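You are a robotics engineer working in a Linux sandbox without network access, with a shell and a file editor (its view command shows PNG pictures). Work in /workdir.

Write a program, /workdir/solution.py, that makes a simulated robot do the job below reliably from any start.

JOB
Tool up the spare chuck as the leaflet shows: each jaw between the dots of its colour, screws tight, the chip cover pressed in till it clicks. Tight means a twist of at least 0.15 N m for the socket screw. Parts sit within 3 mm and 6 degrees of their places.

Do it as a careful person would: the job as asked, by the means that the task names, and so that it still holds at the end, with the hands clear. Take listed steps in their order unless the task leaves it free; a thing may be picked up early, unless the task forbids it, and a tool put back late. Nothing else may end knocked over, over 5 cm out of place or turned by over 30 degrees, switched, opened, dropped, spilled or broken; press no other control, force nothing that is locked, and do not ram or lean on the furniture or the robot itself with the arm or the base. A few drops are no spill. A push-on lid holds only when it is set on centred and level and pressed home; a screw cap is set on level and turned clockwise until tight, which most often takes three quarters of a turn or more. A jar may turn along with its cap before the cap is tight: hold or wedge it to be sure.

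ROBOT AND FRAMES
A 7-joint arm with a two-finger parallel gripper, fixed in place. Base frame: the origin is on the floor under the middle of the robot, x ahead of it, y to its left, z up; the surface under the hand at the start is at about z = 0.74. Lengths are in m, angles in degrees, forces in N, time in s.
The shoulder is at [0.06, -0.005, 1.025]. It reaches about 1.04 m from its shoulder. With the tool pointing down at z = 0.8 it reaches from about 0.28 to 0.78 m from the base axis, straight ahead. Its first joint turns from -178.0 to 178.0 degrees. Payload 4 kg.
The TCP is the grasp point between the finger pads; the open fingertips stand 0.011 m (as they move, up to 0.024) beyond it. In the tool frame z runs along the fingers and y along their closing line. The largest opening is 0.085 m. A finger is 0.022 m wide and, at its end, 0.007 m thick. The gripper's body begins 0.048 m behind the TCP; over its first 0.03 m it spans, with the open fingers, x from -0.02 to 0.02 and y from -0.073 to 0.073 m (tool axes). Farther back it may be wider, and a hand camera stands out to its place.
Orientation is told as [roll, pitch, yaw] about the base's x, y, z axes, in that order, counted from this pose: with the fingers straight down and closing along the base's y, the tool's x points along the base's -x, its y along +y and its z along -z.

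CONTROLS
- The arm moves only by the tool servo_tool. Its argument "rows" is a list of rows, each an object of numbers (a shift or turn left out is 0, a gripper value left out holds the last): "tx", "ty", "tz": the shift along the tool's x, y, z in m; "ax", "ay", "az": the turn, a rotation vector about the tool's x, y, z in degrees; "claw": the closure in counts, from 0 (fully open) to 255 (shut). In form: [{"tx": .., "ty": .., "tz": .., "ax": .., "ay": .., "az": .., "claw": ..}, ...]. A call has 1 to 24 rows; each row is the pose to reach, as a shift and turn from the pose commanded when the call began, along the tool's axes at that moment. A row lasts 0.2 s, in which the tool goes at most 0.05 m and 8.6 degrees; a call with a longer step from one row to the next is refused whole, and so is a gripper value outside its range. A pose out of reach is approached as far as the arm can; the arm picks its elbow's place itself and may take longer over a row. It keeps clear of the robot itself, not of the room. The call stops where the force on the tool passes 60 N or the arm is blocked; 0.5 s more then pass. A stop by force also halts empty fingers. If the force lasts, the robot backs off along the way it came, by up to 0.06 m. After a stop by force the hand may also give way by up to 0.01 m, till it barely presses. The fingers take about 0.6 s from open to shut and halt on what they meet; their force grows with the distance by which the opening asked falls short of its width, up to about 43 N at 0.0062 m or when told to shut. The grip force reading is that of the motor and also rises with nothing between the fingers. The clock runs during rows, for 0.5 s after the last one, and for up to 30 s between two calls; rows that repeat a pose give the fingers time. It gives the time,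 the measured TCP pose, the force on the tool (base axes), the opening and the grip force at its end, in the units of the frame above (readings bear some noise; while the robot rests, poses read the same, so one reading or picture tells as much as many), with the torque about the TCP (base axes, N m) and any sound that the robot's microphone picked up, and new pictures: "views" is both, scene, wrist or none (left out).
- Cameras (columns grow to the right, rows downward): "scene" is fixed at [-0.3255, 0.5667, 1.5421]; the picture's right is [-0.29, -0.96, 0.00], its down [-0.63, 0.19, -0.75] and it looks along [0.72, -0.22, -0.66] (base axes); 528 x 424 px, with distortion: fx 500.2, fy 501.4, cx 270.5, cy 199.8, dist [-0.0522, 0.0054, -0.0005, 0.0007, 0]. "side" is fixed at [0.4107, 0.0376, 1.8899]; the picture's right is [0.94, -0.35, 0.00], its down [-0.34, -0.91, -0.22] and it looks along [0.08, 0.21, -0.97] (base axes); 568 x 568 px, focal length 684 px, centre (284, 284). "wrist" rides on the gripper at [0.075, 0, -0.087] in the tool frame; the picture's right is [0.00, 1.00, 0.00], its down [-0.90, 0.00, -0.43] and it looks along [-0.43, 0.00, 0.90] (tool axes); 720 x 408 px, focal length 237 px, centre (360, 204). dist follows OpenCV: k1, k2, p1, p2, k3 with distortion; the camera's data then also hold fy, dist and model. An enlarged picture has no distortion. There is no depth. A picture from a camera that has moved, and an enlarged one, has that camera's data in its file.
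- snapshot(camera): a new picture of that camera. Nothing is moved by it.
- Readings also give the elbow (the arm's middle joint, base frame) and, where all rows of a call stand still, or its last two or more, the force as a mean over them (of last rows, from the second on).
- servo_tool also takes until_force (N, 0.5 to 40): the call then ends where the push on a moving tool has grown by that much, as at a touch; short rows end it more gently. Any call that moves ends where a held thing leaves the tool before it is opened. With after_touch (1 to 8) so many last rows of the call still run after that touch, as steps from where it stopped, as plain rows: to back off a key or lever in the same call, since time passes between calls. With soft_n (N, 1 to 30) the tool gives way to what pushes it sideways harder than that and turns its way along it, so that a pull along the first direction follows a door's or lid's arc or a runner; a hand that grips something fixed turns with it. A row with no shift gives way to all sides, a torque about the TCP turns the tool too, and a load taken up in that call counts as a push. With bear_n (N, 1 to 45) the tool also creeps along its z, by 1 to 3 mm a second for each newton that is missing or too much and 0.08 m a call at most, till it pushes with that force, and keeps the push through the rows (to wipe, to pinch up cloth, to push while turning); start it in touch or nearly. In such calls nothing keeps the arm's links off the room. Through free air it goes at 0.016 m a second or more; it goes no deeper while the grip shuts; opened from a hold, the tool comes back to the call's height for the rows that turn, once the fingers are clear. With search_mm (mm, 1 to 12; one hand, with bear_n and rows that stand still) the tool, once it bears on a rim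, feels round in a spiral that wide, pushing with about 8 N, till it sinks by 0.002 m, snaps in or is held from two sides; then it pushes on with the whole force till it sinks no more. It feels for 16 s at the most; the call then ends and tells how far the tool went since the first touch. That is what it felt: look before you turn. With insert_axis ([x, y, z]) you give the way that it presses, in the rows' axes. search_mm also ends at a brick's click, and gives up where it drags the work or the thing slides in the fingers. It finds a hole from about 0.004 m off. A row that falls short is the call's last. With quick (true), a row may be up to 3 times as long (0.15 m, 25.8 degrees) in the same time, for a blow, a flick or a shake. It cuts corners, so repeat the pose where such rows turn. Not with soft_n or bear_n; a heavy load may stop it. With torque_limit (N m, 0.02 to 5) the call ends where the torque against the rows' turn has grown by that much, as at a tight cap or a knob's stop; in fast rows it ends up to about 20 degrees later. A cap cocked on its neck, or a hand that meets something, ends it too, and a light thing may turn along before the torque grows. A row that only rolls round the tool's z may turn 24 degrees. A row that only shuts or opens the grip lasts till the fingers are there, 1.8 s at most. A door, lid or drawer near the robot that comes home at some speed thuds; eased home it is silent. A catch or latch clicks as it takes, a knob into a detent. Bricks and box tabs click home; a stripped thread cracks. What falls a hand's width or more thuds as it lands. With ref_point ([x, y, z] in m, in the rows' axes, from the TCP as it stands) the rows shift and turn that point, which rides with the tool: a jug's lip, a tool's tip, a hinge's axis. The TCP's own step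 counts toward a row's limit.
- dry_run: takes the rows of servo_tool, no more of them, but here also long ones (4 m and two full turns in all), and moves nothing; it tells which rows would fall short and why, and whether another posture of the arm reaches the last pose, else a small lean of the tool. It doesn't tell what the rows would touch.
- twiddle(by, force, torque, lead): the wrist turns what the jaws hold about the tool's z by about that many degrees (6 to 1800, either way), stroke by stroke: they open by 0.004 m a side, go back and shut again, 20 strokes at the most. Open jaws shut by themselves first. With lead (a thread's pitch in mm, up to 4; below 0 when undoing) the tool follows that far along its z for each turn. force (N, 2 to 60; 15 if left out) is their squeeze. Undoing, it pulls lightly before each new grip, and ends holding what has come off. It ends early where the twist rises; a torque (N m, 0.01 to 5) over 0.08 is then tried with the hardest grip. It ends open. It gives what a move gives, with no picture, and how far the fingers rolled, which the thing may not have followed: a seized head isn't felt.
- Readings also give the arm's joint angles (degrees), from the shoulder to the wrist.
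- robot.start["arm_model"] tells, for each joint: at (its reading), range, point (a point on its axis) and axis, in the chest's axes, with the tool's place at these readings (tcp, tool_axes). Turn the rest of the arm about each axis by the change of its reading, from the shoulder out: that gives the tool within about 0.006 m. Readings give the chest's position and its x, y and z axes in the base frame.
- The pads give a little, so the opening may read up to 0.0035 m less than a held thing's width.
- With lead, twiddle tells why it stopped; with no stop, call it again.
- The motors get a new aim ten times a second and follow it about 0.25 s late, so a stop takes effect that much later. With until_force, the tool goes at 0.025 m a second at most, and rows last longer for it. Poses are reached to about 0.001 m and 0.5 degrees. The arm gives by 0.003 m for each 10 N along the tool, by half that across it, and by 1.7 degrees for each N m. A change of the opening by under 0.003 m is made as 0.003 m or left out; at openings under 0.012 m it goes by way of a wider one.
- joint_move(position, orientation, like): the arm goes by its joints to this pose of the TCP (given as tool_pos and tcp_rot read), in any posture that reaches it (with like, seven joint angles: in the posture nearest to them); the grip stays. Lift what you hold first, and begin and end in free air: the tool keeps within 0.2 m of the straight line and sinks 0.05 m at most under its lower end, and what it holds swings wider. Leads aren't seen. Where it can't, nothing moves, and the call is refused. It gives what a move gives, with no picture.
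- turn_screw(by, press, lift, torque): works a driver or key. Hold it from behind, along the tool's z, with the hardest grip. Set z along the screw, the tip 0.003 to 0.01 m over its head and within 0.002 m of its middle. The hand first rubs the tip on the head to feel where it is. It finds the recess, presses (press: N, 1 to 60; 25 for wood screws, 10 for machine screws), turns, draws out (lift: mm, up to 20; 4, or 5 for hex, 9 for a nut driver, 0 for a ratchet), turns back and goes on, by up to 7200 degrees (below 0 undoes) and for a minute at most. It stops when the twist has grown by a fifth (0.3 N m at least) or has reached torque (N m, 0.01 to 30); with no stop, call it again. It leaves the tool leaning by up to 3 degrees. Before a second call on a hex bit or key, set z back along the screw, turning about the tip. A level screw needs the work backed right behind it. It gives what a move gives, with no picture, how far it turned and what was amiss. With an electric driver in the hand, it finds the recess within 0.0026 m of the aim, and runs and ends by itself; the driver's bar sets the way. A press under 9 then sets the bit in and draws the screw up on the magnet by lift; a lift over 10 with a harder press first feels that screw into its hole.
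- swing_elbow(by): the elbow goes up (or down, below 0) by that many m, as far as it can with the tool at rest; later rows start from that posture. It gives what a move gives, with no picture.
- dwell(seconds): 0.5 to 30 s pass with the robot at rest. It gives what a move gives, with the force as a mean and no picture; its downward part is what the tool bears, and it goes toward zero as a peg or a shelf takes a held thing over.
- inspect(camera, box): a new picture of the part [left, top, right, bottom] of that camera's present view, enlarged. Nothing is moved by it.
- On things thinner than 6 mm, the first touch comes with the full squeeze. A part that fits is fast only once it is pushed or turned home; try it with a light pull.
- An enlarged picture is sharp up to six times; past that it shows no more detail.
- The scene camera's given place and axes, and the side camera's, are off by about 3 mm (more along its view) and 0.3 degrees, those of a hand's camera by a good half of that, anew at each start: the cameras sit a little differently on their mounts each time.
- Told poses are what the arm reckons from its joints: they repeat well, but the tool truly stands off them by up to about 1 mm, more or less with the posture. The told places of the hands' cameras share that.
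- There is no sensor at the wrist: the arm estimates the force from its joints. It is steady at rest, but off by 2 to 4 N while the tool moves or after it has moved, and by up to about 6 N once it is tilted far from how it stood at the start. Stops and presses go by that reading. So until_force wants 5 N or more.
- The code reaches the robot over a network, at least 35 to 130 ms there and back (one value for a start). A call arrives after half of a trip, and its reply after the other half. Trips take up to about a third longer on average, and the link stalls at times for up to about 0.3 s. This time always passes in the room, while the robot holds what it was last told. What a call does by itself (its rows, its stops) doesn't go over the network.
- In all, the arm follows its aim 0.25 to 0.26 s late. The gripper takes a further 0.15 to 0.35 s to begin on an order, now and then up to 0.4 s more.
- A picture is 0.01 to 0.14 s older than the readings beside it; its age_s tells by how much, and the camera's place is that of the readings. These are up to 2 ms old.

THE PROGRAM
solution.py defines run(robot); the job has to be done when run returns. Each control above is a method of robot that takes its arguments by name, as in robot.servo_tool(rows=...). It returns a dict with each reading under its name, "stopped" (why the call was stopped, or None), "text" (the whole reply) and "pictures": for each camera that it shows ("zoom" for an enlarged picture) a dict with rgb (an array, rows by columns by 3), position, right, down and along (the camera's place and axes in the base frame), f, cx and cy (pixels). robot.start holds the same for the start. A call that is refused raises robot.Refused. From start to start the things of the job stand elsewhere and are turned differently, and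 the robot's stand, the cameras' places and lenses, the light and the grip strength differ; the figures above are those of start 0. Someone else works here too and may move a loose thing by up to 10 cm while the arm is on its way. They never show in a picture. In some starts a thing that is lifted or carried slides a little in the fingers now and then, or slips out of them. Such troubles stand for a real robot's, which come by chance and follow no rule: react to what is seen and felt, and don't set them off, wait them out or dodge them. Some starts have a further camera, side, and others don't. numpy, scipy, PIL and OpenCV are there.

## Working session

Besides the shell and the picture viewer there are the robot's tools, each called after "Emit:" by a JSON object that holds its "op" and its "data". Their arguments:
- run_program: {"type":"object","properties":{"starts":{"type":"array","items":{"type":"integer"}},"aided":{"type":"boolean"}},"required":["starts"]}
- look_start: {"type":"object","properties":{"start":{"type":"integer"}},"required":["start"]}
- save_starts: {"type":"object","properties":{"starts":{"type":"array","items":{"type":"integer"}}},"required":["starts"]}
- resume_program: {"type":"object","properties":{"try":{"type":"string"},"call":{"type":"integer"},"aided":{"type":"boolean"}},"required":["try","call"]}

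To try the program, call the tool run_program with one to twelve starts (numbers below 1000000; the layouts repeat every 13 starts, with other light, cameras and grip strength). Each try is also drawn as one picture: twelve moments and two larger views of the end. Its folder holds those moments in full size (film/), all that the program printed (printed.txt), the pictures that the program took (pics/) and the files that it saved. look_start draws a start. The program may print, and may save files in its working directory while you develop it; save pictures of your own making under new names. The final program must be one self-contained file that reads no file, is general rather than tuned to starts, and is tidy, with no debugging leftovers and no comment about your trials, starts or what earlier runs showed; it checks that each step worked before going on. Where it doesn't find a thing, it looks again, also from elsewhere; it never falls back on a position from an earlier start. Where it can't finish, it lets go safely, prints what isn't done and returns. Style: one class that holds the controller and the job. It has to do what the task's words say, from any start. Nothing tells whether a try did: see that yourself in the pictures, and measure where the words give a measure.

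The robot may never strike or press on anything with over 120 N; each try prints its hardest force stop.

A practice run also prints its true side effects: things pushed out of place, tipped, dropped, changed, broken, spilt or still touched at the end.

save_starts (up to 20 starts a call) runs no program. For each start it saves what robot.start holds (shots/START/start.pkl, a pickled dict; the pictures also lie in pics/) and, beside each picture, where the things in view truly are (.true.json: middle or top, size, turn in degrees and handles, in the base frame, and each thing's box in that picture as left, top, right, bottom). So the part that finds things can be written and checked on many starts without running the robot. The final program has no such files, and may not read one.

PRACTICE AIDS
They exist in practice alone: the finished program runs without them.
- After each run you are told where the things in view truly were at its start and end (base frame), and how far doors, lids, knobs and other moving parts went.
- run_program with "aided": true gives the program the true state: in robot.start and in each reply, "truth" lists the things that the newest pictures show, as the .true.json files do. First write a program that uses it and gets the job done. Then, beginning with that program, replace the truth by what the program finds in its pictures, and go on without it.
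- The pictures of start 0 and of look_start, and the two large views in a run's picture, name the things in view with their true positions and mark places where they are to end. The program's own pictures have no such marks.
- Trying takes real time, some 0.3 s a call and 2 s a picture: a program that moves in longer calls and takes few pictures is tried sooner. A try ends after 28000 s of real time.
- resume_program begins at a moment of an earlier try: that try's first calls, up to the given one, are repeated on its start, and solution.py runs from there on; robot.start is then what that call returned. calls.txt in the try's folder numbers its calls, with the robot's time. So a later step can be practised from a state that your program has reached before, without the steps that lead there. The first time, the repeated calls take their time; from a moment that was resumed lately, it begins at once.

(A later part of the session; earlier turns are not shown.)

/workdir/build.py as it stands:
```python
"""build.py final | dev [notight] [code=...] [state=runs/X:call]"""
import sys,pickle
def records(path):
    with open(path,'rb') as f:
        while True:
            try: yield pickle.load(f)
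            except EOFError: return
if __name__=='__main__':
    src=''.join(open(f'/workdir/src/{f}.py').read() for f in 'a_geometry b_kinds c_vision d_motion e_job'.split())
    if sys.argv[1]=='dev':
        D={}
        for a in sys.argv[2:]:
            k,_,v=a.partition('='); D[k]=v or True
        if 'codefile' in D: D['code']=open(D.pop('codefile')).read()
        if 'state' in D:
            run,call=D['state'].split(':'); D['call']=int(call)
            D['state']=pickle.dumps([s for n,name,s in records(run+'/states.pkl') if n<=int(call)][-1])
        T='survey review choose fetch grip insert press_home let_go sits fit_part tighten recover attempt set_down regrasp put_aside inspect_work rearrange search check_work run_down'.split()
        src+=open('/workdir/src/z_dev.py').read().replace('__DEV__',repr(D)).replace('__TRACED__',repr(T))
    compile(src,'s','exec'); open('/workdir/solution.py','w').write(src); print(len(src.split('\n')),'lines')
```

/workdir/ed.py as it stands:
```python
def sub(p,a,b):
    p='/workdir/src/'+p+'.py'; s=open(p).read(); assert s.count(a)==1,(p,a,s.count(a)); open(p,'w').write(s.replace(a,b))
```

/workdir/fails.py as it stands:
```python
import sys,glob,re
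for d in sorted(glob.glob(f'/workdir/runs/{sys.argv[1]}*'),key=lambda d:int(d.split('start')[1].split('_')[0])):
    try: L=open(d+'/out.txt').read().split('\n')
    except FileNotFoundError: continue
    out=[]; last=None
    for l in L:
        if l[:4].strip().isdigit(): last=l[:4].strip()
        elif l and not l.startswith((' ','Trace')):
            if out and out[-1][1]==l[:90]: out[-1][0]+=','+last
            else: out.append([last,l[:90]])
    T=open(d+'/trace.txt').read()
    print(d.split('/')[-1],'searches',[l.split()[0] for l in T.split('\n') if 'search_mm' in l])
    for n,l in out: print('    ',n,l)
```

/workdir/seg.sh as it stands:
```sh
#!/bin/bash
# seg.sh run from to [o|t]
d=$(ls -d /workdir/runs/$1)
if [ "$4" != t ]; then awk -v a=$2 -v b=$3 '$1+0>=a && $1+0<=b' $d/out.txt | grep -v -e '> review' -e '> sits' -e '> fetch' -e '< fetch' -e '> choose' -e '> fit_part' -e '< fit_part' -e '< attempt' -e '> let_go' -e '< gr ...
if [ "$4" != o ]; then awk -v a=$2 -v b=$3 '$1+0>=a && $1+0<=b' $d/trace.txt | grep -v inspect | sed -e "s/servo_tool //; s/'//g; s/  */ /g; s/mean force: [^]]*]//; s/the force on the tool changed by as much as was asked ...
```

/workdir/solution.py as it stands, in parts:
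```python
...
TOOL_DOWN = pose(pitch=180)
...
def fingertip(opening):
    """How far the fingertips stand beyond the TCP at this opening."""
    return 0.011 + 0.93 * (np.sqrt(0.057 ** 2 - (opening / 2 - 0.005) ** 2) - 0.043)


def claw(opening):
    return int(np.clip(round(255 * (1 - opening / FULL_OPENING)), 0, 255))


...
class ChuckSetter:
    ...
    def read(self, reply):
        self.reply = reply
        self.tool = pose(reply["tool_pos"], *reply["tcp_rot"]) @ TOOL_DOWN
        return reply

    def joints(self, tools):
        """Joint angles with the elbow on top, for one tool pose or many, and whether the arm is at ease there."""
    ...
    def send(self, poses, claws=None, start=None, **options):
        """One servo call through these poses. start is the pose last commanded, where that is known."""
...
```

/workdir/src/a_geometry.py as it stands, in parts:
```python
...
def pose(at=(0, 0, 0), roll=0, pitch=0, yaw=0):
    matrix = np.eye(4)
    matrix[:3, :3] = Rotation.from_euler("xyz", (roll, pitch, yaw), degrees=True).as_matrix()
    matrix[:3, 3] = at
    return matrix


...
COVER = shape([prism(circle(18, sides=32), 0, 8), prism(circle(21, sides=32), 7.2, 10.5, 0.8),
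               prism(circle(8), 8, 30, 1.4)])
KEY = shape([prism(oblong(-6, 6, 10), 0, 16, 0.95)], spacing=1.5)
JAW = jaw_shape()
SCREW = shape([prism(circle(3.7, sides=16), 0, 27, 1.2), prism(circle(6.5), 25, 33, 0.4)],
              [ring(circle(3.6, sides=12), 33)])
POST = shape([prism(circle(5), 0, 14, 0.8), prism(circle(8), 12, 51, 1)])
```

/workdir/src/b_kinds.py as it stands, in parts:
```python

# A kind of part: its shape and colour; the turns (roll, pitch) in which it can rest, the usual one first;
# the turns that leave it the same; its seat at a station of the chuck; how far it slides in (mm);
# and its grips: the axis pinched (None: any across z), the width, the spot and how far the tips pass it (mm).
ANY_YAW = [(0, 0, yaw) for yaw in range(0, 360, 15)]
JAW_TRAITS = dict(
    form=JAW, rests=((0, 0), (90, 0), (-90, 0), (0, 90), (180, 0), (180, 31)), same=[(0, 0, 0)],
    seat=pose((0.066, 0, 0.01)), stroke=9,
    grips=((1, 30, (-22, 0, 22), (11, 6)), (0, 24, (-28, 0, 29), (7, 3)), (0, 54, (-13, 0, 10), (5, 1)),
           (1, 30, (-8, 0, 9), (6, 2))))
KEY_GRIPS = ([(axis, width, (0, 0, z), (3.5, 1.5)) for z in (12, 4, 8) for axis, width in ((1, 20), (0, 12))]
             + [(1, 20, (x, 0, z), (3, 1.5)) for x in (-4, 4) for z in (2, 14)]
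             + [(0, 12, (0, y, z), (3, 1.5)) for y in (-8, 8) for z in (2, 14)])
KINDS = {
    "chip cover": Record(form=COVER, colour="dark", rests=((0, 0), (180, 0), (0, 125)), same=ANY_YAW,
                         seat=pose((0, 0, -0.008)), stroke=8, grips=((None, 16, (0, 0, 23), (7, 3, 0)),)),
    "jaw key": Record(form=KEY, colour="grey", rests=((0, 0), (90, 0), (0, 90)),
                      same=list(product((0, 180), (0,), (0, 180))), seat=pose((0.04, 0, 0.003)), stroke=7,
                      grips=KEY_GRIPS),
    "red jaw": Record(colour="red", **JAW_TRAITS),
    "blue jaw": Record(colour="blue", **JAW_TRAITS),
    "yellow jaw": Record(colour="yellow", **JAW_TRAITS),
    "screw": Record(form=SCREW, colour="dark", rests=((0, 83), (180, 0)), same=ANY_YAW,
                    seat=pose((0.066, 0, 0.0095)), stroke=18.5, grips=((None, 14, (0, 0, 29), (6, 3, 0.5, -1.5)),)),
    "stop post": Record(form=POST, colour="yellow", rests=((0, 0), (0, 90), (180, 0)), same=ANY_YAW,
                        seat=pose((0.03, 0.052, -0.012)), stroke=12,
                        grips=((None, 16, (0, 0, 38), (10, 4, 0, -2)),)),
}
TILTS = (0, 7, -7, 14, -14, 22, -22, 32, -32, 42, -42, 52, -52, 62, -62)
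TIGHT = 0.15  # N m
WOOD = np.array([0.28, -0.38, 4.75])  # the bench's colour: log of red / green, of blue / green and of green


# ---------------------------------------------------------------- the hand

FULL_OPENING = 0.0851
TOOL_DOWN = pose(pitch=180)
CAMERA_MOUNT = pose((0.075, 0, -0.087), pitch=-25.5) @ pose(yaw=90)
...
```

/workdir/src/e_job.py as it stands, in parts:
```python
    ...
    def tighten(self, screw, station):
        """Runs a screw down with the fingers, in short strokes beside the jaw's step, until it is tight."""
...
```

View /workdir/pics/m.png

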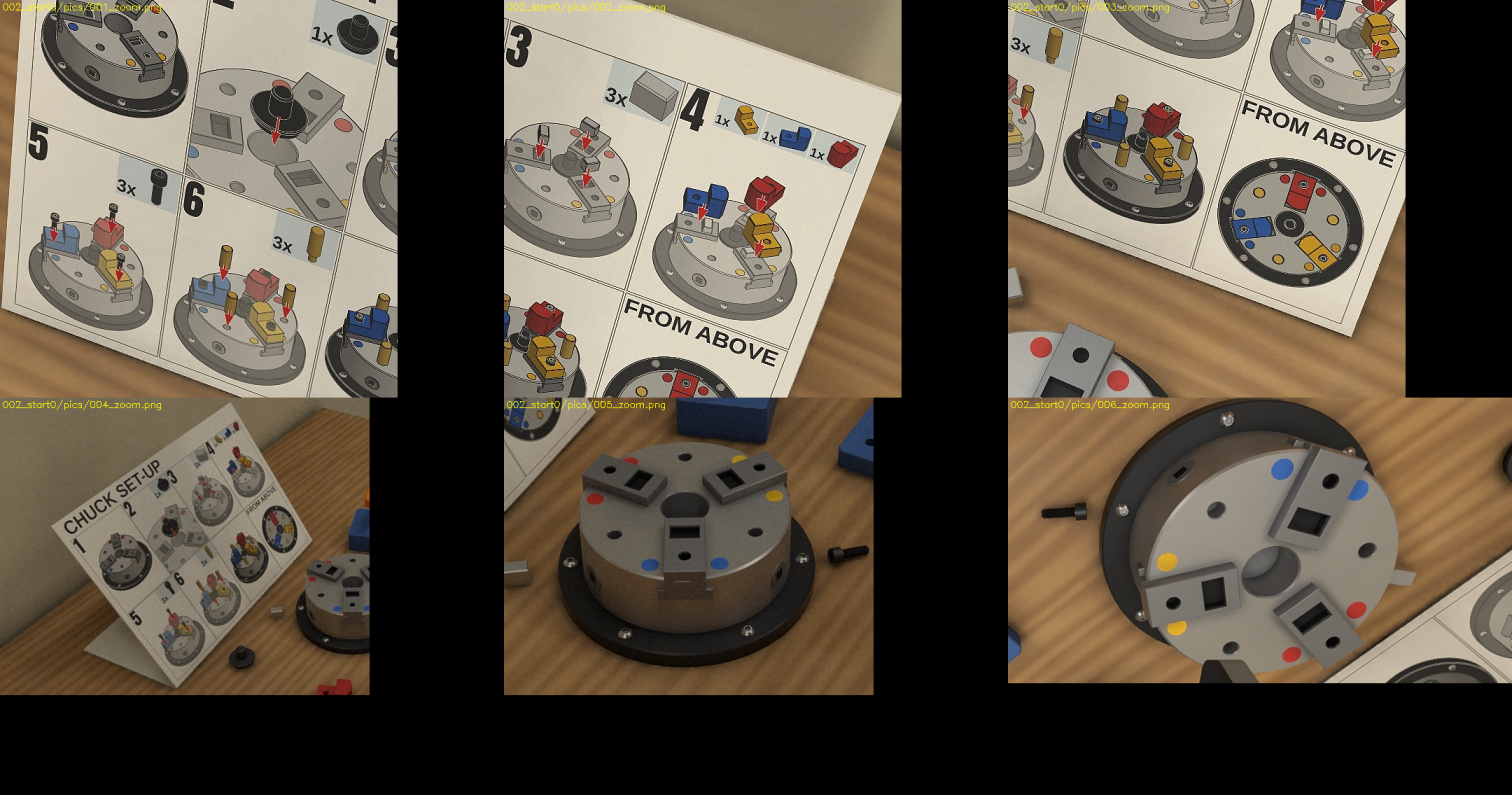

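```bash
cd /workdir && cat > c1.py <<'E'
stations = {colour: job.chuck @ pose(yaw=angle) for colour, angle in job.stations.items()}
job.tighten(job.fitted[-1], stations["red"])
E
python3 build.py dev codefile=c1.py state=runs/013_start1:183; tail -3 runs/013_start1/calls.txt; sed -n 181,185p runs/013_start1/calls.txt | cut -c1-200
```

```text
1438 lines
341 515.2 s inspect
342 516.2 s swing_elbow
343 517.8 s servo_tool
181 283.8 s servo_tool
182 285.6 s servo_tool
183 285.7 s inspect
184 289.2 s servo_tool
185 289.4 s inspect
```

Emit:
{"op": "resume_program", "data": {"try": "013_start1", "call": 183, "aided": true}}

```text
start 1: the program ran to its end; ended at 441 s after 76 calls; force stops 0; side effects: none; picture: runs/014_start1/film.png
truly, at the start (base frame, m): jaw key middle [0.322, -0.184, 0.748], turned 43.0 degrees; top jaw middle [0.525, -0.038, 0.758], turned -11.0 degrees; stop post middle [0.603, -0.196, 0.765], turned -23.0 degrees; jaw key middle [0.534, 0.192, 0.748], turned -49.0 degrees; top jaw middle [0.441, -0.055, 0.758], turned -13.0 degrees; stop post middle [0.336, -0.51, 0.765], turned -102.0 degrees; jaw key middle [0.724, -0.001, 0.748], turned -108.0 degrees; top jaw middle [0.587, 0.063, 0.758], turned 83.0 degrees; stop post middle [0.311, -0.303, 0.765], turned -164.0 degrees; socket screw middle [0.464, -0.384, 0.745], turned 74.0 degrees; socket screw middle [0.414, -0.527, 0.762], turned -94.0 degrees; socket screw middle [0.41, -0.579, 0.762], turned -94.0 degrees; chip cover middle [0.607, -0.116, 0.755], turned -99.0 degrees; t-handle hex key middle [0.598, -0.421, 0.803], turned -82.0 degrees; chuck parts holder middle [0.443, -0.529, 0.75], turned -94.0 degrees; hex key holder middle [0.598, -0.421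, 0.76], turned -82.0 degrees
truly, at the end (base frame, m): jaw key middle [0.55, -0.25, 0.821], turned 0.0 degrees; top jaw middle [0.563, -0.25, 0.838], turned 1.0 degrees; stop post middle [0.603, -0.196, 0.765], turned -23.0 degrees; jaw key middle [0.49, -0.215, 0.821], turned -60.0 degrees; top jaw middle [0.483, -0.204, 0.838], turned 120.0 degrees; stop post middle [0.336, -0.51, 0.765], turned -102.0 degrees; jaw key middle [0.49, -0.285, 0.821], turned -120.0 degrees; top jaw middle [0.484, -0.296, 0.838], turned -120.0 degrees; stop post middle [0.311, -0.303, 0.765], turned -164.0 degrees; socket screw middle [0.464, -0.384, 0.745], turned 74.0 degrees; socket screw middle [0.576, -0.25, 0.829], turned -175.0 degrees; socket screw middle [0.41, -0.579, 0.762], turned -94.0 degrees; chip cover middle [0.51, -0.25, 0.817], turned -113.0 degrees; t-handle hex key middle [0.598, -0.421, 0.803], turned -82.0 degrees; hex key holder middle [0.598, -0.421, 0.76], turned -82.0 degrees; leaflet middle [0.81, -0.343, 0.873], turned -78.0 degrees
END 259 440.8
```

```bash
cd /workdir && W=170 ./seg.sh 014_start1 183 260; cat runs/014_start1/printed.txt | tail -5
```

```text
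 183 0.0 > tighten screw@[ 0.5755 -0.249 0.836 ]/l0/s1.38 <[ 0.5095 -0.2491 0.81 ] [0. 0. 0.1]>
 259 440.8 fit sits SCREW share 0.55 mm [ 0.25 -0.26 -0. ] deg [ 0. 0. -0.01]
 259 440.8 < sits True cpu 0.1
184 {rows: 4} t 287.2 [ 0.5806 -0.249 0.8936] [ -0.2 -0.1 -179.6] F [2.0, -0.5, 0.5] Tz 0.01 op 0.0216 
185 {rows: 2} t 288.2 [ 0.5808 -0.2467 0.8844] [ 0.5 0.1 179.9] F [1.8, -0.4, 1.4] Tz -0.01 op 0.0213 
186 {rows: 2} t 289.2 [ 0.5799 -0.249 0.881 ] [ 0.5 0.1 179.9] F [1.0, -0.3, 0.0] Tz 0.09 op 0.0213 
187 {rows: 2} t 290.3 [ 0.58 -0.2487 0.8801] [ 0.5 0.1 179.9] F [1.5, 0.5, 1.1] Tz 0.09 op 0.0213 
188 {rows: 6, until_force: 10} t 292.1 [ 0.5797 -0.2488 0.8626] [ 0.5 0.1 179.9] F [1.8, 1.2, 1.2] Tz 0.03 op 0.0213 
189 {rows: 2, quick: True} t 293.2 [ 0.5796 -0.2473 0.863 ] [ 0.4 -0.1 -153.8] F [1.6, -0.6, 0.6] Tz -0.01 op 0.0213 
190 {rows: 24, quick: True} t 301.3 [ 0.5801 -0.2468 0.864 ] [ 0.4 -0.2 -153.9] F [2.2, -0.9, 0.7] Tz 0.06 op 0.0187 
191 {rows: 24, quick: True} t 309.5 [ 0.5794 -0.2471 0.8638] [ 0.1 0. -154. ] F [-0.3, 0.4, 0.5] Tz 0.0 op 0.0187 
192 {rows: 24, quick: True} t 317.7 [ 0.5798 -0.2468 0.8641] [ 0.3 -0.3 -153.7] F [2.6, -0.6, 0.7] Tz 0.08 op 0.0195 
193 {rows: 24, quick: True} t 325.6 [ 0.5796 -0.2468 0.8627] [ 0. 0. -154.] F [2.8, 0.0, 0.5] Tz 0.01 op 0.0187 
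194 {rows: 24, quick: True} t 333.5 [ 0.5792 -0.2474 0.8638] [ 0.4 -0.3 -153.8] F [2.0, 0.0, -0.2] Tz -0.06 op 0.0185 
195 {rows: 24, quick: True} t 341.5 [ 0.5796 -0.2471 0.8634] [ 0.3 -0.1 -154. ] F [2.0, -0.1, 0.7] Tz -0.02 op 0.0187 
196 {rows: 24, quick: True} t 349.4 [ 0.5803 -0.2464 0.8637] [ 0.3 0. -153.9] F [1.9, 0.3, 0.4] Tz 0.03 op 0.0187 
197 {rows: 24, quick: True} t 357.3 [ 0.58 -0.2464 0.8637] [ 0.4 -0.3 -153.9] F [1.8, -1.2, -0.3] Tz 0.11 op 0.0185 
198 {rows: 24, quick: True} t 365.6 [ 0.5796 -0.2477 0.863 ] [ 0.2 0.1 -154. ] F [1.6, -1.0, 1.8] Tz 0.01 op 0.0192 
199 {rows: 3, quick: True} t 367.2 [ 0.58 -0.2471 0.863 ] [ 0.1 0. -154. ] F [1.5, 0.0, 1.1] Tz -0.03 op 0.0127 
200 {rows: 1, quick: True} t 368.0 [ 0.5802 -0.248 0.863 ] [ 0.1 0. -167.3] F [1.4, -0.7, 1.1] Tz 0.05 op 0.0127 
201 {rows: 1, quick: True} t 368.9 [ 0.5803 -0.2491 0.8629] [ 0.1 0.1 180. ] F [2.1, -2.2, -0.1] Tz -0.03 op 0.0127 
202 {rows: 1, quick: True} t 369.7 [ 0.58 -0.2502 0.8628] [ 0.1 0.1 167. ] F [1.6, -2.5, 0.2] Tz -0.08 op 0.0127 
203 {rows: 1, quick: True} t 370.5 [ 0.5799 -0.2515 0.8627] [ 0.1 0.1 154. ] F [1.3, -2.6, 0.4] Tz 0.1 op 0.0127 
204 {rows: 5, quick: True} t 373.2 [ 0.5802 -0.2469 0.8634] [ 0.4 -0.1 -154.2] F [1.9, -0.3, 0.0] Tz -0.11 op 0.0127 
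205 {rows: 1, quick: True} t 374.1 [ 0.5807 -0.2481 0.8633] [ 0.4 -0.1 -167.1] F [1.4, -1.8, -0.7] Tz 0.1 op 0.0127 
206 {rows: 1, quick: True} t 374.9 [ 0.5807 -0.2494 0.8632] [ 0.3 -0.1 179.9] F [3.7, -0.7, -0.4] Tz -0.03 op 0.0127 
207 {rows: 1, quick: True} t 375.7 [ 0.5806 -0.2503 0.8632] [ 0.3 0. 166.7] F [3.1, -1.4, 0.5] Tz 0.03 op 0.0127 
208 {rows: 1, quick: True} t 376.6 [ 0.5802 -0.2517 0.863 ] [ 0.3 0.2 154.1] F [4.0, -3.6, 0.1] Tz 0.11 op 0.0127 
209 {rows: 5, quick: True} t 379.1 [ 0.5802 -0.2472 0.8634] [ 0.3 -0.1 -154.2] F [3.8, -2.6, 1.5] Tz 0.05 op 0.0127 
210 {rows: 1, quick: True} t 379.9 [ 0.5806 -0.2481 0.8632] [ 0.3 -0.1 -167.1] F [3.7, -1.5, -0.1] Tz -0.12 op 0.0127 
211 {rows: 1, quick: True} t 380.9 [ 0.5808 -0.2493 0.8634] [ 0.3 0. 179.8] F [4.2, -1.9, 0.2] Tz 0.1 op 0.0127 
212 {rows: 1, quick: True} t 381.7 [ 0.5807 -0.2506 0.8633] [ 0.3 0.1 167. ] F [2.3, -1.9, 0.4] Tz 0.15 op 0.0127 
213 {rows: 1, quick: True} t 382.5 [ 0.58 -0.2516 0.8631] [ 0.3 0.3 154. ] F [5.3, -2.9, -0.8] Tz -0.02 op 0.0127 
214 {rows: 5, quick: True} t 385.0 [ 0.58 -0.2472 0.8631] [ 0.4 0.3 -154.1] F [1.9, 1.0, -0.2] Tz -0.01 op 0.0133 
215 {rows: 1, quick: True} t 385.9 [ 0.5807 -0.2483 0.8633] [ 0.3 -0.2 -167.1] F [4.3, -2.9, 0.4] Tz 0.03 op 0.0133 
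216 {rows: 1, quick: True} t 386.7 [ 0.5805 -0.2494 0.8628] [ 0. 0.1 179.7] F [3.3, -1.3, -0.8] Tz 0.05 op 0.0133 
217 {rows: 1, quick: True} t 387.9 [ 0.5805 -0.2503 0.8629] [ 0.4 0. 166.9] F [1.0, -2.2, 0.7] Tz -0.07 op 0.0133 
218 {rows: 1, quick: True} t 388.7 [ 0.5802 -0.2515 0.8628] [ 0.4 0. 153.8] F [1.4, -2.5, 0.1] Tz 0.09 op 0.0133 
219 {rows: 5, quick: True} t 391.3 [ 0.5796 -0.2473 0.8623] [ 0.1 -0.1 -154.1] F [2.1, -2.3, -0.2] Tz 0.03 op 0.0127 
220 {rows: 1, quick: True} t 392.2 [ 0.5803 -0.2482 0.8624] [ 0.2 -0.2 -167.3] F [2.9, -2.5, -0.7] Tz 0.09 op 0.0127 
221 {rows: 1, quick: True} t 393.1 [ 0.5802 -0.2494 0.8624] [ 0.2 0.1 179.9] F [1.8, -1.7, -1.0] Tz 0.13 op 0.0127 
222 {rows: 1, quick: True} t 393.9 [ 0.5801 -0.2504 0.8622] [ 0.2 0.1 166.7] F [1.4, -3.0, 0.6] Tz -0.05 op 0.0127 
223 {rows: 1, quick: True} t 394.8 [ 0.5798 -0.2514 0.8623] [ 0.2 0.1 154. ] F [1.5, -3.2, -0.8] Tz 0.05 op 0.0127 
224 {rows: 5, quick: True} t 397.4 [ 0.5803 -0.2473 0.8632] [ 0.3 -0.1 -154. ] F [2.9, -2.2, -0.5] Tz -0.07 op 0.0127 
225 {rows: 1, quick: True} t 398.2 [ 0.5805 -0.2483 0.8632] [ 0.2 0.1 -167.2] F [2.9, -2.2, 0.1] Tz -0.05 op 0.0127 
226 {rows: 1, quick: True} t 399.2 [ 0.5807 -0.2492 0.8629] [ 0.4 0.2 179.9] F [2.9, -1.4, 1.7] Tz 0.01 op 0.0127 
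227 {rows: 1, quick: True} t 400.0 [ 0.5806 -0.2505 0.8629] [ 0.3 0.3 166.7] F [1.6, -2.3, 0.0] Tz 0.08 op 0.0127 
228 {rows: 1, quick: True} t 400.9 [ 0.5803 -0.2515 0.8628] [ 0.3 0.4 154. ] F [1.0, -2.6, 0.1] Tz 0.03 op 0.0127 
229 {rows: 5, quick: True} t 403.2 [ 0.5803 -0.2472 0.8626] [ 0.2 0.1 -154.2] F [2.0, -0.6, 0.9] Tz 0.09 op 0.0133 
230 {rows: 1, quick: True} t 404.1 [ 0.5805 -0.2483 0.8626] [ 0.1 0.2 -167.1] F [2.8, -2.9, -0.8] Tz 0.18 op 0.0133 
231 {rows: 1, quick: True} t 404.9 [ 0.5807 -0.2494 0.8625] [ 0. 0.2 179.8] F [3.3, -2.6, 0.1] Tz 0.08 op 0.0133 
232 {rows: 1, quick: True} t 405.7 [ 0.5805 -0.2506 0.8625] [ 0.3 0.1 166.9] F [2.9, -0.7, -0.1] Tz 0.03 op 0.0133 
233 {rows: 1, quick: True} t 406.6 [ 0.5801 -0.2515 0.8622] [ 0.3 0.1 153.8] F [-0.3, -3.1, -0.1] Tz 0.03 op 0.0133 
234 {rows: 5, quick: True} t 409.1 [ 0.5798 -0.2473 0.8636] [ 0.4 -0.1 -154. ] F [1.5, -1.8, 0.5] Tz 0.03 op 0.0133 
235 {rows: 1, quick: True} t 409.9 [ 0.5803 -0.2486 0.8633] [ 0.3 -0.1 -167.4] F [1.7, -3.2, 2.3] Tz 0.1 op 0.0133 
236 {rows: 1, quick: True} t 410.8 [ 0.5804 -0.2493 0.8633] [ 0.2 -0.1 179.5] F [1.5, -1.6, 1.8] Tz 0.11 op 0.0133 
237 {rows: 1, quick: True} t 411.6 [ 0.58 -0.2505 0.8633] [ 0.1 0.2 166.6] F [1.6, -2.6, 0.8] Tz -0.08 op 0.0133 
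238 {rows: 1, quick: True} t 412.6 [ 0.5797 -0.2512 0.8633] [ 0.2 0.2 153.8] F [0.5, -3.6, 0.9] Tz 0.02 op 0.0133 
239 {rows: 5, quick: True} t 415.0 [ 0.5807 -0.247 0.8628] [ 0.3 0.2 -154.3] F [1.3, 0.2, 1.1] Tz 0.02 op 0.0127 
240 {rows: 1, quick: True} t 415.8 [ 0.581 -0.248 0.8626] [ 0.4 0. -167. ] F [2.5, -1.1, 0.8] Tz -0.09 op 0.0127 
241 {rows: 1, quick: True} t 416.6 [ 0.5813 -0.2494 0.8624] [ 0.1 0.3 179.7] F [2.4, -1.0, -0.7] Tz 0.08 op 0.0127 
242 {rows: 1, quick: True} t 417.5 [ 0.5808 -0.2504 0.8624] [ 0.2 0.3 167. ] F [3.8, -3.5, -0.2] Tz 0.12 op 0.0127 
243 {rows: 1, quick: True} t 418.5 [ 0.5805 -0.2516 0.8623] [ 0.1 0.3 153.9] F [3.7, -2.9, -0.1] Tz 0.12 op 0.0127 
244 {rows: 5, quick: True} t 421.1 [ 0.5807 -0.2469 0.8632] [ 0.3 0.2 -154.4] F [1.4, -0.4, -0.1] Tz 0.02 op 0.0125 
245 {rows: 1, quick: True} t 421.9 [ 0.5812 -0.2479 0.8632] [ 0.2 0.2 -167. ] F [2.0, -2.4, 0.2] Tz 0.0 op 0.0117 
246 {rows: 1, quick: True} t 422.7 [ 0.5812 -0.2495 0.8633] [ 0.1 0.3 -180. ] F [2.6, -0.8, 0.7] Tz 0.04 op 0.0117 
247 {rows: 1, quick: True} t 423.6 [ 0.5811 -0.2506 0.8632] [ 0.3 0.5 167. ] F [3.6, -2.6, 0.5] Tz 0.07 op 0.0112 
248 {rows: 1, quick: True} t 424.5 [ 0.5805 -0.2516 0.8642] [ 0.4 0.3 154.2] F [3.5, -4.2, 1.6] Tz 0.15 op 0.0117 
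249 {rows: 3, quick: True} t 426.6 [ 0.5803 -0.2498 0.8632] [ 0.5 0.3 171.8] F [0.2, -2.1, -0.4] Tz 0.07 op 0.0127 
250 {rows: 1, quick: True} t 427.4 [ 0.5802 -0.2512 0.8639] [ 0.1 0.2 157.8] F [0.9, -3.9, 3.6] Tz 0.07 op 0.0112 
251 {rows: 1, quick: True} t 429.4 [ 0.5802 -0.2512 0.8642] [ 0.1 0.2 157.9] F [1.9, -0.3, 0.5] Tz 0.02 op 0.0187 
252 {rows: 3, quick: True} t 431.0 [ 0.5802 -0.2502 0.8634] [ 0.2 0.3 166.7] F [1.4, -3.0, -0.4] Tz 0.01 op 0.0125 
253 {rows: 1, quick: True} t 431.9 [ 0.5802 -0.2517 0.864 ] [ 0.3 0.3 153.2] F [1.2, -3.1, 1.4] Tz 0.19 op 0.0117 
254 {rows: 1, quick: True} t 434.0 [ 0.5801 -0.2517 0.8641] [ 0.2 0.2 153.2] F [3.4, -0.4, -1.0] Tz 0.03 op 0.0187 
255 {rows: 2, quick: True} t 435.2 [ 0.5807 -0.2489 0.8629] [ 0.3 0.2 -180. ] F [0.5, 1.3, -0.3] Tz 0.01 op 0.0187 
256 {rows: 4} t 436.6 [ 0.581 -0.2483 0.8982] [ 0.2 0.2 180. ] F [3.0, -1.0, -1.4] Tz 0.06 op 0.0187 
257 swing_elbow {by: 0.3} t 439.0 [ 0.5811 -0.2481 0.8979] [ 0.2 0.2 180. ] F [1.2, 0.1, 0.9] Tz 0.06 op 0.0187 out of reach, approached as far as the arm can: row 1
258 {rows: 3} t 440.8 [ 0.5652 -0.2491 0.9298] [ 0.2 0.1 -179.9] F [2.9, 0.8, 0.8] Tz 0.09 op 0.0853 
END 259 440.8
```

```bash
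cd /workdir && cat > c1.py <<'E'
self = job
station = job.chuck @ pose(yaw=job.stations["red"])
tip, wide, swing = fingertip(0.013), claw(0.019), 26
axis = station @ pose((0.066, 0, 0.0293 + tip))
hands = [pose((0.0045, 0, 0), yaw=yaw) @ TOOL_DOWN for yaw in (0, 180)]
hand = min(hands, key=lambda hand: abs(self.joints(axis @ hand)[0][0, 6]))
L=[-26.8]
def turn(*steps):
    last=L[0]
    start, poses, claws = axis @ pose(yaw=last) @ hand, [], {}
    for step in steps:
        if isinstance(step, list):
            claws[len(poses)] = step[0]
            angles = [last]
        else:
            angles = np.linspace(last, step, int(abs(step - last) / 20) + 2)[1:]
            last = step
        poses += [axis @ pose(yaw=angle) @ hand for angle in angles]
    L[0]=last
    self.send(poses, claws, start, quick=True)
    return self.reply
for rep in range(2):
  for a in (22,17,12,7,2,-4,-10,-16,-21,-26,-30):
    r0=turn([wide],min(a+16,28),[255]); o0=r0["opening"]
    r=turn(a); t1,o1=r["ft_torque"][2],r["opening"]
    t1b=job.robot.dwell(seconds=0.5)["ft_torque"][2]
    t2=turn([wide])["ft_torque"][2]
    t2b=job.robot.dwell(seconds=0.5)["ft_torque"][2]
    print("a",a,"op",o0,o1,"T",t1,t1b,t2,t2b,"d %.2f"%(t1-t2), r["grip_force"])
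E
python3 build.py dev codefile=c1.py state=runs/013_start1:183; sed -i 's/\[-700:\]/[-1700:]/' solution.py
```

```text
1438 lines
```

Emit:
{"op": "resume_program", "data": {"try": "014_start1", "call": 254}}

```text
start 1: the program ran to its end; ended at 568 s after 110 calls; force stops 0; side effects: none; picture: runs/015_start1/film.png
truly, at the start (base frame, m): jaw key middle [0.322, -0.184, 0.748], turned 43.0 degrees; top jaw middle [0.525, -0.038, 0.758], turned -11.0 degrees; stop post middle [0.603, -0.196, 0.765], turned -23.0 degrees; jaw key middle [0.534, 0.192, 0.748], turned -49.0 degrees; top jaw middle [0.441, -0.055, 0.758], turned -13.0 degrees; stop post middle [0.336, -0.51, 0.765], turned -102.0 degrees; jaw key middle [0.724, -0.001, 0.748], turned -108.0 degrees; top jaw middle [0.587, 0.063, 0.758], turned 83.0 degrees; stop post middle [0.311, -0.303, 0.765], turned -164.0 degrees; socket screw middle [0.464, -0.384, 0.745], turned 74.0 degrees; socket screw middle [0.414, -0.527, 0.762], turned -94.0 degrees; socket screw middle [0.41, -0.579, 0.762], turned -94.0 degrees; chip cover middle [0.607, -0.116, 0.755], turned -99.0 degrees; t-handle hex key middle [0.598, -0.421, 0.803], turned -82.0 degrees; chuck parts holder middle [0.443, -0.529, 0.75], turned -94.0 degrees; hex key holder middle [0.598, -0.421, 0.76], turned -82.0 degrees
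truly, at the end (base frame, m): top jaw middle [0.563, -0.25, 0.838], turned 1.0 degrees; stop post middle [0.603, -0.196, 0.765], turned -23.0 degrees; top jaw middle [0.483, -0.204, 0.838], turned 120.0 degrees; stop post middle [0.336, -0.51, 0.765], turned -102.0 degrees; top jaw middle [0.484, -0.296, 0.838], turned -120.0 degrees; stop post middle [0.311, -0.303, 0.765], turned -164.0 degrees; socket screw middle [0.464, -0.384, 0.745], turned 74.0 degrees; socket screw middle [0.576, -0.25, 0.829], turned 178.0 degrees; socket screw middle [0.41, -0.579, 0.762], turned -94.0 degrees; chip cover middle [0.51, -0.25, 0.817], turned -113.0 degrees; t-handle hex key middle [0.598, -0.421, 0.803], turned -82.0 degrees; hex key holder middle [0.598, -0.421, 0.76], turned -82.0 degrees; leaflet middle [0.81, -0.343, 0.873], turned -78.0 degrees; chuck parts holder middle [0.443, -0.529, 0.75], turned -94.0 degrees
a 22 op 0.012 0.0125 T 0.15 0.06 0.14 0.13 d 0.01 31.7
a 17 op 0.0117 0.0125 T 0.21 0.14 0.06 0.07 d 0.15 32.3
a 12 op 0.0117 0.0127 T 0.08 0.04 0.01 0.02 d 0.07 32.0
a 7 op 0.012 0.0127 T 0.18 0.14 0.11 0.11 d 0.07 31.8
a 2 op 0.0127 0.0133 T 0.22 0.2 -0.09 -0.08 d 0.31 32.0
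a -4 op 0.0127 0.0133 T 0.11 0.07 0.06 0.06 d 0.05 31.8
a -10 op 0.0133 0.0127 T 0.11 0.09 0.28 0.28 d -0.17 32.2
a -16 op 0.0133 0.0127 T 0.08 0.11 0.08 0.08 d 0.00 31.7
a -21 op 0.0133 0.0125 T 0.05 0.04 0.03 0.01 d 0.02 31.2
a -26 op 0.0127 0.012 T -0.2 -0.13 0.11 0.12 d -0.31 31.9
a -30 op 0.0127 0.0117 T -0.08 -0.08 -0.08 -0.08 d 0.00 32.2
a 22 op 0.0117 0.012 T 0.16 0.09 -0.01 -0.02 d 0.17 31.6
a 17 op 0.0133 0.0125 T 0.2 0.15 0.07 0.07 d 0.13 32.0
a 12 op 0.0117 0.0127 T 0.11 0.04 -0.13 -0.11 d 0.24 32.0
a 7 op 0.012 0.0127 T 0.18 0.14 0.11 0.11 d 0.07 31.6
a 2 op 0.0125 0.0133 T 0.08 0.04 0.11 0.11 d -0.03 32.3
a -4 op 0.0127 0.0133 T 0.14 0.09 -0.01 -0.01 d 0.15 31.8
a -10 op 0.0127 0.0133 T 0.01 0.0 0.04 0.04 d -0.03 31.6
a -16 op 0.0133 0.0127 T 0.04 0.05 -0.13 -0.13 d 0.17 31.3
a -21 op 0.0133 0.0125 T -0.09 -0.08 0.05 0.05 d -0.14 31.8
a -26 op 0.0133 0.012 T -0.11 -0.17 -0.04 -0.04 d -0.07 32.4
a -30 op 0.0127 0.0117 T -0.02 -0.01 0.05 0.05 d -0.07 31.4
END 293 567.9
```

```bash
cd /workdir && sed -n 70,72p runs/014_start1/trace.txt | cut -c1-300; python3 - <<'E'
s=open('c1.py').read()
s=s[:s.index('for rep in')]+'''
R=job.robot
for rep in range(2):
  for a in (22,17,12,7,2,-10,-21,-26):
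    r0=turn([wide],min(a+16,28),[255]); o0=r0["opening"]
    r=turn(a); t1,o1=r["ft_torque"][2],r["opening"]
    r2=R.servo_tool(rows=[{"claw":wide}]); t2=r2["ft_torque"][2]
    r3=R.servo_tool(rows=[{"claw":255}]); t3=r3["ft_torque"][2]
    r4=R.servo_tool(rows=[{"claw":wide}]); t4=r4["ft_torque"][2]
    print(a,o0,o1,"T",t1,t2,t3,t4,"d %.2f"%(t1-t2), r["tcp_rot"][2], r2["tcp_rot"][2],r["joint angles"][6],r2["joint angles"][6])
'''
open('c1.py','w').write(s)
E
python3 build.py dev codefile=c1.py state=runs/013_start1:183; sed -i 's/\[-700:\]/[-1700:]/' solution.py
```

```text
253 servo_tool {'rows': 1, 'quick': True} t 431.9 [ 0.5802 -0.2517  0.864 ] [  0.3   0.3 153.2] F [1.2, -3.1, 1.4] Tz 0.19 op 0.0117  
254 servo_tool {'rows': 1, 'quick': True} t 434.0 [ 0.5801 -0.2517  0.8641] [  0.2   0.2 153.2] F [3.4, -0.4, -1.0] Tz 0.03 op 0.0187  mean force: [2.93, -0.71, -0.83]
255 servo_tool {'rows': 2, 'quick': True} t 435.2 [ 0.5807 -0.2489  0.8629] [   0.3    0.2 -180. ] F [0.5, 1.3, -0.3] Tz 0.01 op 0.0187  
1438 lines
```

Emit:
{"op": "resume_program", "data": {"try": "014_start1", "call": 254}}

```text
start 1: the program ran to its end; ended at 536 s after 80 calls; force stops 0; side effects: none; picture: runs/016_start1/film.png
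truly, at the start (base frame, m): jaw key middle [0.322, -0.184, 0.748], turned 43.0 degrees; top jaw middle [0.525, -0.038, 0.758], turned -11.0 degrees; stop post middle [0.603, -0.196, 0.765], turned -23.0 degrees; jaw key middle [0.534, 0.192, 0.748], turned -49.0 degrees; top jaw middle [0.441, -0.055, 0.758], turned -13.0 degrees; stop post middle [0.336, -0.51, 0.765], turned -102.0 degrees; jaw key middle [0.724, -0.001, 0.748], turned -108.0 degrees; top jaw middle [0.587, 0.063, 0.758], turned 83.0 degrees; stop post middle [0.311, -0.303, 0.765], turned -164.0 degrees; socket screw middle [0.464, -0.384, 0.745], turned 74.0 degrees; socket screw middle [0.414, -0.527, 0.762], turned -94.0 degrees; socket screw middle [0.41, -0.579, 0.762], turned -94.0 degrees; chip cover middle [0.607, -0.116, 0.755], turned -99.0 degrees; t-handle hex key middle [0.598, -0.421, 0.803], turned -82.0 degrees; chuck parts holder middle [0.443, -0.529, 0.75], turned -94.0 degrees; hex key holder middle [0.598, -0.421, 0.76], turned -82.0 degrees
truly, at the end (base frame, m): top jaw middle [0.563, -0.25, 0.838], turned 1.0 degrees; stop post middle [0.603, -0.196, 0.765], turned -23.0 degrees; top jaw middle [0.483, -0.204, 0.838], turned 120.0 degrees; stop post middle [0.336, -0.51, 0.765], turned -102.0 degrees; top jaw middle [0.484, -0.296, 0.838], turned -120.0 degrees; stop post middle [0.311, -0.303, 0.765], turned -164.0 degrees; socket screw middle [0.464, -0.384, 0.745], turned 74.0 degrees; socket screw middle [0.576, -0.25, 0.829], turned 178.0 degrees; socket screw middle [0.41, -0.579, 0.762], turned -94.0 degrees; chip cover middle [0.51, -0.25, 0.817], turned -113.0 degrees; t-handle hex key middle [0.598, -0.421, 0.803], turned -82.0 degrees; hex key holder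 middle [0.598, -0.421, 0.76], turned -82.0 degrees; leaflet middle [0.81, -0.343, 0.873], turned -78.0 degrees; chuck parts holder middle [0.443, -0.529, 0.75], turned -94.0 degrees
22 0.012 0.0125 T 0.17 0.03 0.19 0.08 d 0.14 -157.8 -158.4 10.2 9.5
17 0.0133 0.0127 T 0.28 0.0 0.09 0.0 d 0.28 -163.0 -163.1 5.2 5.0
12 0.0117 0.0127 T 0.1 -0.07 -0.03 -0.08 d 0.17 -168.1 -168.2 3.3 3.3
7 0.012 0.0127 T 0.27 0.04 0.0 -0.02 d 0.23 -173.0 -173.3 2.3 1.9
2 0.0125 0.0133 T 0.18 -0.05 0.01 0.02 d 0.23 -178.0 -178.1 1.5 1.3
-10 0.0127 0.0127 T -0.03 -0.1 -0.08 -0.02 d 0.07 170.0 170.0 -5.0 -5.1
-21 0.0133 0.0125 T -0.09 -0.04 -0.02 0.08 d -0.05 158.9 158.8 -11.0 -11.2
-26 0.0127 0.012 T -0.08 -0.04 -0.14 -0.04 d -0.04 153.5 154.0 -11.3 -11.1
22 0.0117 0.012 T 0.23 0.02 0.07 0.1 d 0.21 -157.7 -158.2 17.0 16.4
17 0.0117 0.0125 T 0.21 0.05 0.06 0.08 d 0.16 -162.8 -163.3 11.8 11.5
12 0.0112 0.0127 T 0.07 0.04 0.01 0.03 d 0.03 -168.0 -168.1 11.0 10.8
7 0.012 0.0127 T 0.2 -0.03 0.12 -0.01 d 0.23 -173.1 -173.1 10.3 10.1
2 0.0127 0.0133 T 0.15 -0.13 -0.13 0.01 d 0.28 -177.9 -178.4 10.4 9.9
-10 0.0127 0.0133 T 0.08 0.01 -0.05 -0.07 d 0.07 169.8 169.8 4.1 4.0
-21 0.0133 0.0127 T 0.02 0.07 0.01 -0.04 d -0.05 158.5 158.5 -1.4 -1.6
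-26 0.0133 0.012 T -0.06 0.01 -0.04 0.0 d -0.07 153.4 153.9 -1.4 -1.2
END 263 536.0
```

```bash
cd /workdir && grep -H "left the tool" runs/013_*/trace.txt runs/01[0-2]_*/trace.txt runs/00[89]_*/trace.txt| sed -e "s/servo_tool //; s/'//g; s/  */ /g; s/trace.txt//" | cut -c1-150; python3 fails.py 013 | cut -c1-170 | head -70
```

```text
runs/013_start0/:131 {rows: 4} t 191.6 [0.3027 0.7245 0.82 ] [ 0.3 14.1 -99. ] F [0.9, 0.3, -0.8] Tz 0.12 op 0.0 STOP stopped in row 4: the held thing
runs/013_start0/:254 {rows: 4} t 379.6 [0.4824 0.2429 0.7963] [ 0.1 7.1 -84. ] F [0.7, 0.9, -0.7] Tz -0.06 op 0.0 STOP stopped in row 3: the held thin
runs/013_start10/:59 {rows: 18} t 106.5 [0.6067 0.2868 0.8885] [ -0.1 -0.2 -112.8] F [0.3, 0.8, 0.4] Tz 0.12 op 0.0 STOP stopped in row 14: the held t
runs/013_start10/:84 {rows: 19} t 141.2 [0.5601 0.3767 0.8889] [ 0. 0. -165.5] F [2.6, 3.0, 0.1] Tz 0.06 op 0.0 STOP stopped in row 6: the held thing 
runs/013_start11/:35 {rows: 4} t 56.6 [0.5168 0.562 0.8158] [ 0. -6.9 -14.5] F [0.3, -0.2, -1.0] Tz -0.11 op 0.0 STOP stopped in row 4: the held thing
runs/013_start11/:136 {rows: 12} t 216.7 [0.3649 0.3283 0.8591] [ -0.1 0. -141.9] F [-0.4, -2.0, 0.9] Tz 0.15 op 0.0 STOP stopped in row 4: the held t
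runs/013_start3/:251 {rows: 1} t 363.1 [0.3549 0.4669 0.7741] [ 0.1 22.3 -88.7] F [3.7, -0.4, 3.1] Tz 0.02 op 0.0 STOP stopped in row 1: the held thin
runs/013_start5/:217 {rows: 4} t 306.4 [0.6082 0.0772 0.792 ] [ -0.1 -21.4 152.7] F [0.3, -0.8, -0.8] Tz -0.05 op 0.0 STOP stopped in row 2: the held 
runs/013_start5/:254 {rows: 1} t 357.6 [0.6039 0.0822 0.7739] [ -0.1 -21.5 159.2] F [0.5, -1.4, 0.5] Tz -0.04 op 0.0 STOP stopped in row 1: the held t
runs/013_start7/:153 {rows: 4} t 231.9 [0.4856 0.3471 0.8093] [ 0.2 0.2 -148.7] F [-0.2, 0.7, 0.7] Tz -0.07 op 0.0 STOP stopped in row 4: the held thi
runs/013_start7/:312 {rows: 4} t 459.6 [0.5929 0.0071 0.8273] [ 0. 0. 134.6] F [-0.2, -0.3, 0.3] Tz 0.11 op 0.0 STOP stopped in row 4: the held thing 
runs/013_start7/:362 {rows: 12} t 526.8 [0.4471 0.2184 0.828 ] [ 0.3 0.4 -121.8] F [2.1, 1.0, 0.6] Tz -0.07 op 0.0 STOP stopped in row 9: the held thi
runs/013_start8/:92 {rows: 1} t 153.1 [ 0.668 -0.0837 0.7801] [ 0.2 -7. -118.4] F [-1.0, -0.6, 0.2] Tz -0.07 op 0.0 STOP stopped in row 1: the held th
runs/013_start8/:104 {rows: 10} t 175.6 [ 0.6361 -0.1595 0.8762] [ 0. 0.1 119.9] F [-1.2, -0.3, -0.7] Tz -0.01 op 0.0 STOP stopped in row 9: the held 
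013_start0 searches ['102', '242']
     131 jaw (yellow): it slipped out of the fingers
     254,304 screw (blue): it slipped out of the fingers
     371,438,505 screw (blue): it was not found
     506 RuntimeError: screw (blue): it was not found
013_start1 searches []
     207,216,225 screw (blue): the fingers did not get hold of it
     341 END 343 517.8
013_start2 searches []
     1,3,5,7,9 finding the chuck: it found no way there; nothing moved
     10 RuntimeError: finding the chuck: it found no way there; nothing moved
013_start3 searches []
     36 chip cover: the fingers did not get hold of it
     219,228,253,262,270 screw (blue): the fingers did not get hold of it
     271 RuntimeError: screw (blue): the fingers did not get hold of it
013_start4 searches ['123', '132', '141']
     142 jaw (red): it does not go in
     218,292,365,439 jaw (red): it was not found
     440 RuntimeError: jaw (red): it was not found
013_start5 searches ['85']
     208 screw (blue): the fingers did not get hold of it
     217 screw (blue): it slipped out of the fingers
     247,256,266 screw (blue): the fingers did not get hold of it
     267 RuntimeError: screw (blue): the fingers did not get hold of it
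013_start6 searches []
     206 screw (blue): the fingers did not get hold of it
     282,357,425,496 screw (blue): it cannot be taken as it lies
     497 RuntimeError: screw (blue): it cannot be taken as it lies
013_start7 searches ['43', '103']
     153 jaw (blue): it slipped out of the fingers
     312 stop post (red): it slipped out of the fingers
     362 stop post (blue): it slipped out of the fingers
     405 END 406 584.6
013_start8 searches []
     94 jaw key (blue): the fingers did not get hold of it
     104 jaw key (blue): it slipped out of the fingers
     175,242,316 jaw key (blue): it was not found
     317 RuntimeError: jaw key (blue): it was not found
013_start10 searches ['44']
     59 jaw key (red): it slipped out of the fingers
     84 jaw key (yellow): it slipped out of the fingers
     257,269,279,307,316 screw (blue): the fingers did not get hold of it
     317 RuntimeError: screw (blue): the fingers did not get hold of it
013_start11 searches ['203']
     35 chip cover: it slipped out of the fingers
     123 jaw key (blue): the fingers did not get hold of it
     136 jaw key (blue): it slipped out of the fingers
     304,314,323,335,344 screw (blue): the fingers did not get hold of it
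     345 RuntimeError: screw (blue): the fingers did not get hold of it
013_start12 searches ['157', '166', '175']
     176 jaw (blue): it does not go in
     242 jaw (blue): it was not found
     290 jaw (blue): the arm did not arrive: None
     357,423 jaw (blue): it was not found
     424 RuntimeError: jaw (blue): it was not foundgrep: runs/00[89]_*/trace.txt: No such file or directory
```

```bash
cd /workdir && cp -r src src_013 && cat t10.py && python3 - <<'E'
from ed import sub
s=open('src/b_kinds.py').read()
a=s.index('# A kind of part'); b=s.index('TILTS =')
new='''# A kind of part: its shape and colour; the turns (roll, pitch) in which it can rest, the usual one first;
# the turns that leave it the same; its seat at a station of the chuck; how far it slides in and how much of
# that it may drop (mm); and its grips. A grip is the axis pinched (None: any across z), the width, two corners
# of the face that the pads meet, and how far the fingertips may pass the nearest point of that face (mm).
ANY_YAW = [(0, 0, yaw) for yaw in range(0, 360, 15)]
JAW_TRAITS = dict(
    form=JAW, rests=((0, 0), (90, 0), (-90, 0), (0, 90), (180, 0), (180, 31)), same=[(0, 0, 0)],
    seat=pose((0.066, 0, 0.01)), stroke=9, drop=0,
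    grips=((1, 30, (-28, 0, 2), (-16, 0, 36), (25, 18, 12)), (0, 24, (-28, -5, 19), (-28, 5, 36), (14, 10)),
           (0, 54, (-13, -5, 0), (-13, 5, 18), (13, 9)), (1, 30, (-20, 0, 0), (12, 0, 18), (15, 10)),
           (2, 18, (-14, -15, 9), (10, 15, 9), (16, 10))))
KINDS = {
    "chip cover": Record(
        form=COVER, colour="dark", rests=((0, 0), (180, 0), (0, 125)), same=ANY_YAW,
        seat=pose((0, 0, -0.008)), stroke=8, drop=0,
        grips=((None, 16, (0, 0, 16), (0, 0, 29), (13, 9)), (None, 42, (0, 0, 7.5), (0, 0, 10), (10, 7)))),
    "jaw key": Record(
        form=KEY, colour="grey", rests=((0, 0), (90, 0), (0, 90)), same=list(product((0, 180), (0,), (0, 180))),
        seat=pose((0.04, 0, 0.003)), stroke=7, drop=0,
        grips=((1, 20, (-5, 0, 1), (5, 0, 15), (6.5, 5, 9)), (0, 12, (0, -9, 1), (0, 9, 15), (6.5, 5, 9)),
               (2, 16, (-5, -9, 8), (5, 9, 8), (8, 6)))),
    "red jaw": Record(colour="red", **JAW_TRAITS),
    "blue jaw": Record(colour="blue", **JAW_TRAITS),
    "yellow jaw": Record(colour="yellow", **JAW_TRAITS),
    "screw": Record(
        form=SCREW, colour="dark", rests=((0, 83), (180, 0)), same=ANY_YAW,
        seat=pose((0.066, 0, 0.0095)), stroke=18.5, drop=9,
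        grips=((None, 14, (0, 0, 25), (0, 0, 33), (10, 7)), (2, 33, (-2, -2, 16.5), (2, 2, 16.5), (8, 6)),
               (None, 7.4, (0, 0, 2), (0, 0, 12), (12, 8)))),
    "stop post": Record(
        form=POST, colour="yellow", rests=((0, 0), (0, 90), (180, 0)), same=ANY_YAW,
        seat=pose((0.03, 0.052, -0.012)), stroke=12, drop=3,
        grips=((None, 16, (0, 0, 26), (0, 0, 50), (22, 16, 11)), (2, 51, (-3, -3, 25.5), (3, 3, 25.5), (9, 7)),
               (None, 16, (0, 0, 13), (0, 0, 30), (14, 9)))),
}
'''
open('src/b_kinds.py','w').write(s[:a]+new+s[b:])
E
```

```text
# planner offline on the recorded surveys
from off import *
for st in map(int,sys.argv[1:]):
    L=pickle.load(open(f'runs/007_start{st}/log.pkl','rb')); s=ChuckSetter(R0); t0=time.time()
    V=[viewof(s,e) for e in L if e['tag']=='survey']; th=L[-1]['things']
    s.chuck,s.stations=s.spot_chuck(V); s.fixtures=s.find_fixtures(V); s.review(V); s.spots=s.find_spots(V)
    print(st,st%13,'chuck',s.chuck[:2,3],len(s.loose),'parts',len(s.spots),'spots',round(time.time()-t0,1))
    s.tool=s.arc_pose(40); s.reply=dict(s.reply); s.reply['joint angles']=s.joints(s.tool)[0][0]
    stations={c:s.chuck@pose(yaw=a) for c,a in s.stations.items()}
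    steps=[('chip cover',s.chuck)]
    for k in ('jaw key','jaw','screw','stop post'):
        steps+=sorted([(f'{c} jaw' if k=='jaw' else k,stn) for c,stn in stations.items()],key=lambda x:-norm((x[1]@KINDS[x[0]].seat)[:3,3]-s.shoulder))
    for kind,stn in steps:
      for hop in range(4):
        t0=time.time(); seat=stn@KINDS[kind].seat
        parts=[p for p in s.loose if p.kind==kind]
        pl=s.best_plan(parts,seat); t1=time.time()
        if not pl: print('   NO PLAN',kind,[(middle(p),round(lean(p.at))) for p in parts],round(t1-t0,1)); break
        goal=pl.place@inv(pl.part.at)@pl.tool; direct=s.on_chuck(pl.place)
        try:
            s.route(pl.tool@pose((0,0,-.08)),hand_boxes(pl.opening)); s.tool=shifted(pl.tool,.035*UP); s.reply['joint angles']=s.joints(s.tool)[0][0]
            s.loose=[p for p in s.loose if p is not pl.part]; pl.part.hold=inv(pl.tool)@pl.part.at; s.held=pl.part; s.reply['opening']=pl.width
            s.route(shifted(goal,(KINDS[kind].stroke*MM+.012)*UP),s.burden()); r=''
        except RuntimeError as e: r=str(e)
        if pl.cost>30 or r or t1-t0>2 or not direct: print('   %-10s %s lean %2d cost %3d tilt %2d/%2d w %.3f op %.3f cpu %.1f+%.1f %s'%(kind,middle(pl.part),lean(pl.part.at),pl.cost,lean(pl.tool),lean(goal),pl.width,pl.opening,t1-t0,time.time()-t1,r),'' if direct else 'DETOUR %s lean %d'%(pl.place[:3,3],lean(pl.place)))
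        s.held=None; s.loose=[p for p in s.loose if p is not pl.part]; pl.part.at=seat if direct else pl.place; (s.fitted if direct else s.loose).append(pl.part); s.tool=shifted(goal,.1*UP); s.reply['joint angles']=s.joints(s.tool)[0][0]
        if direct: break
```

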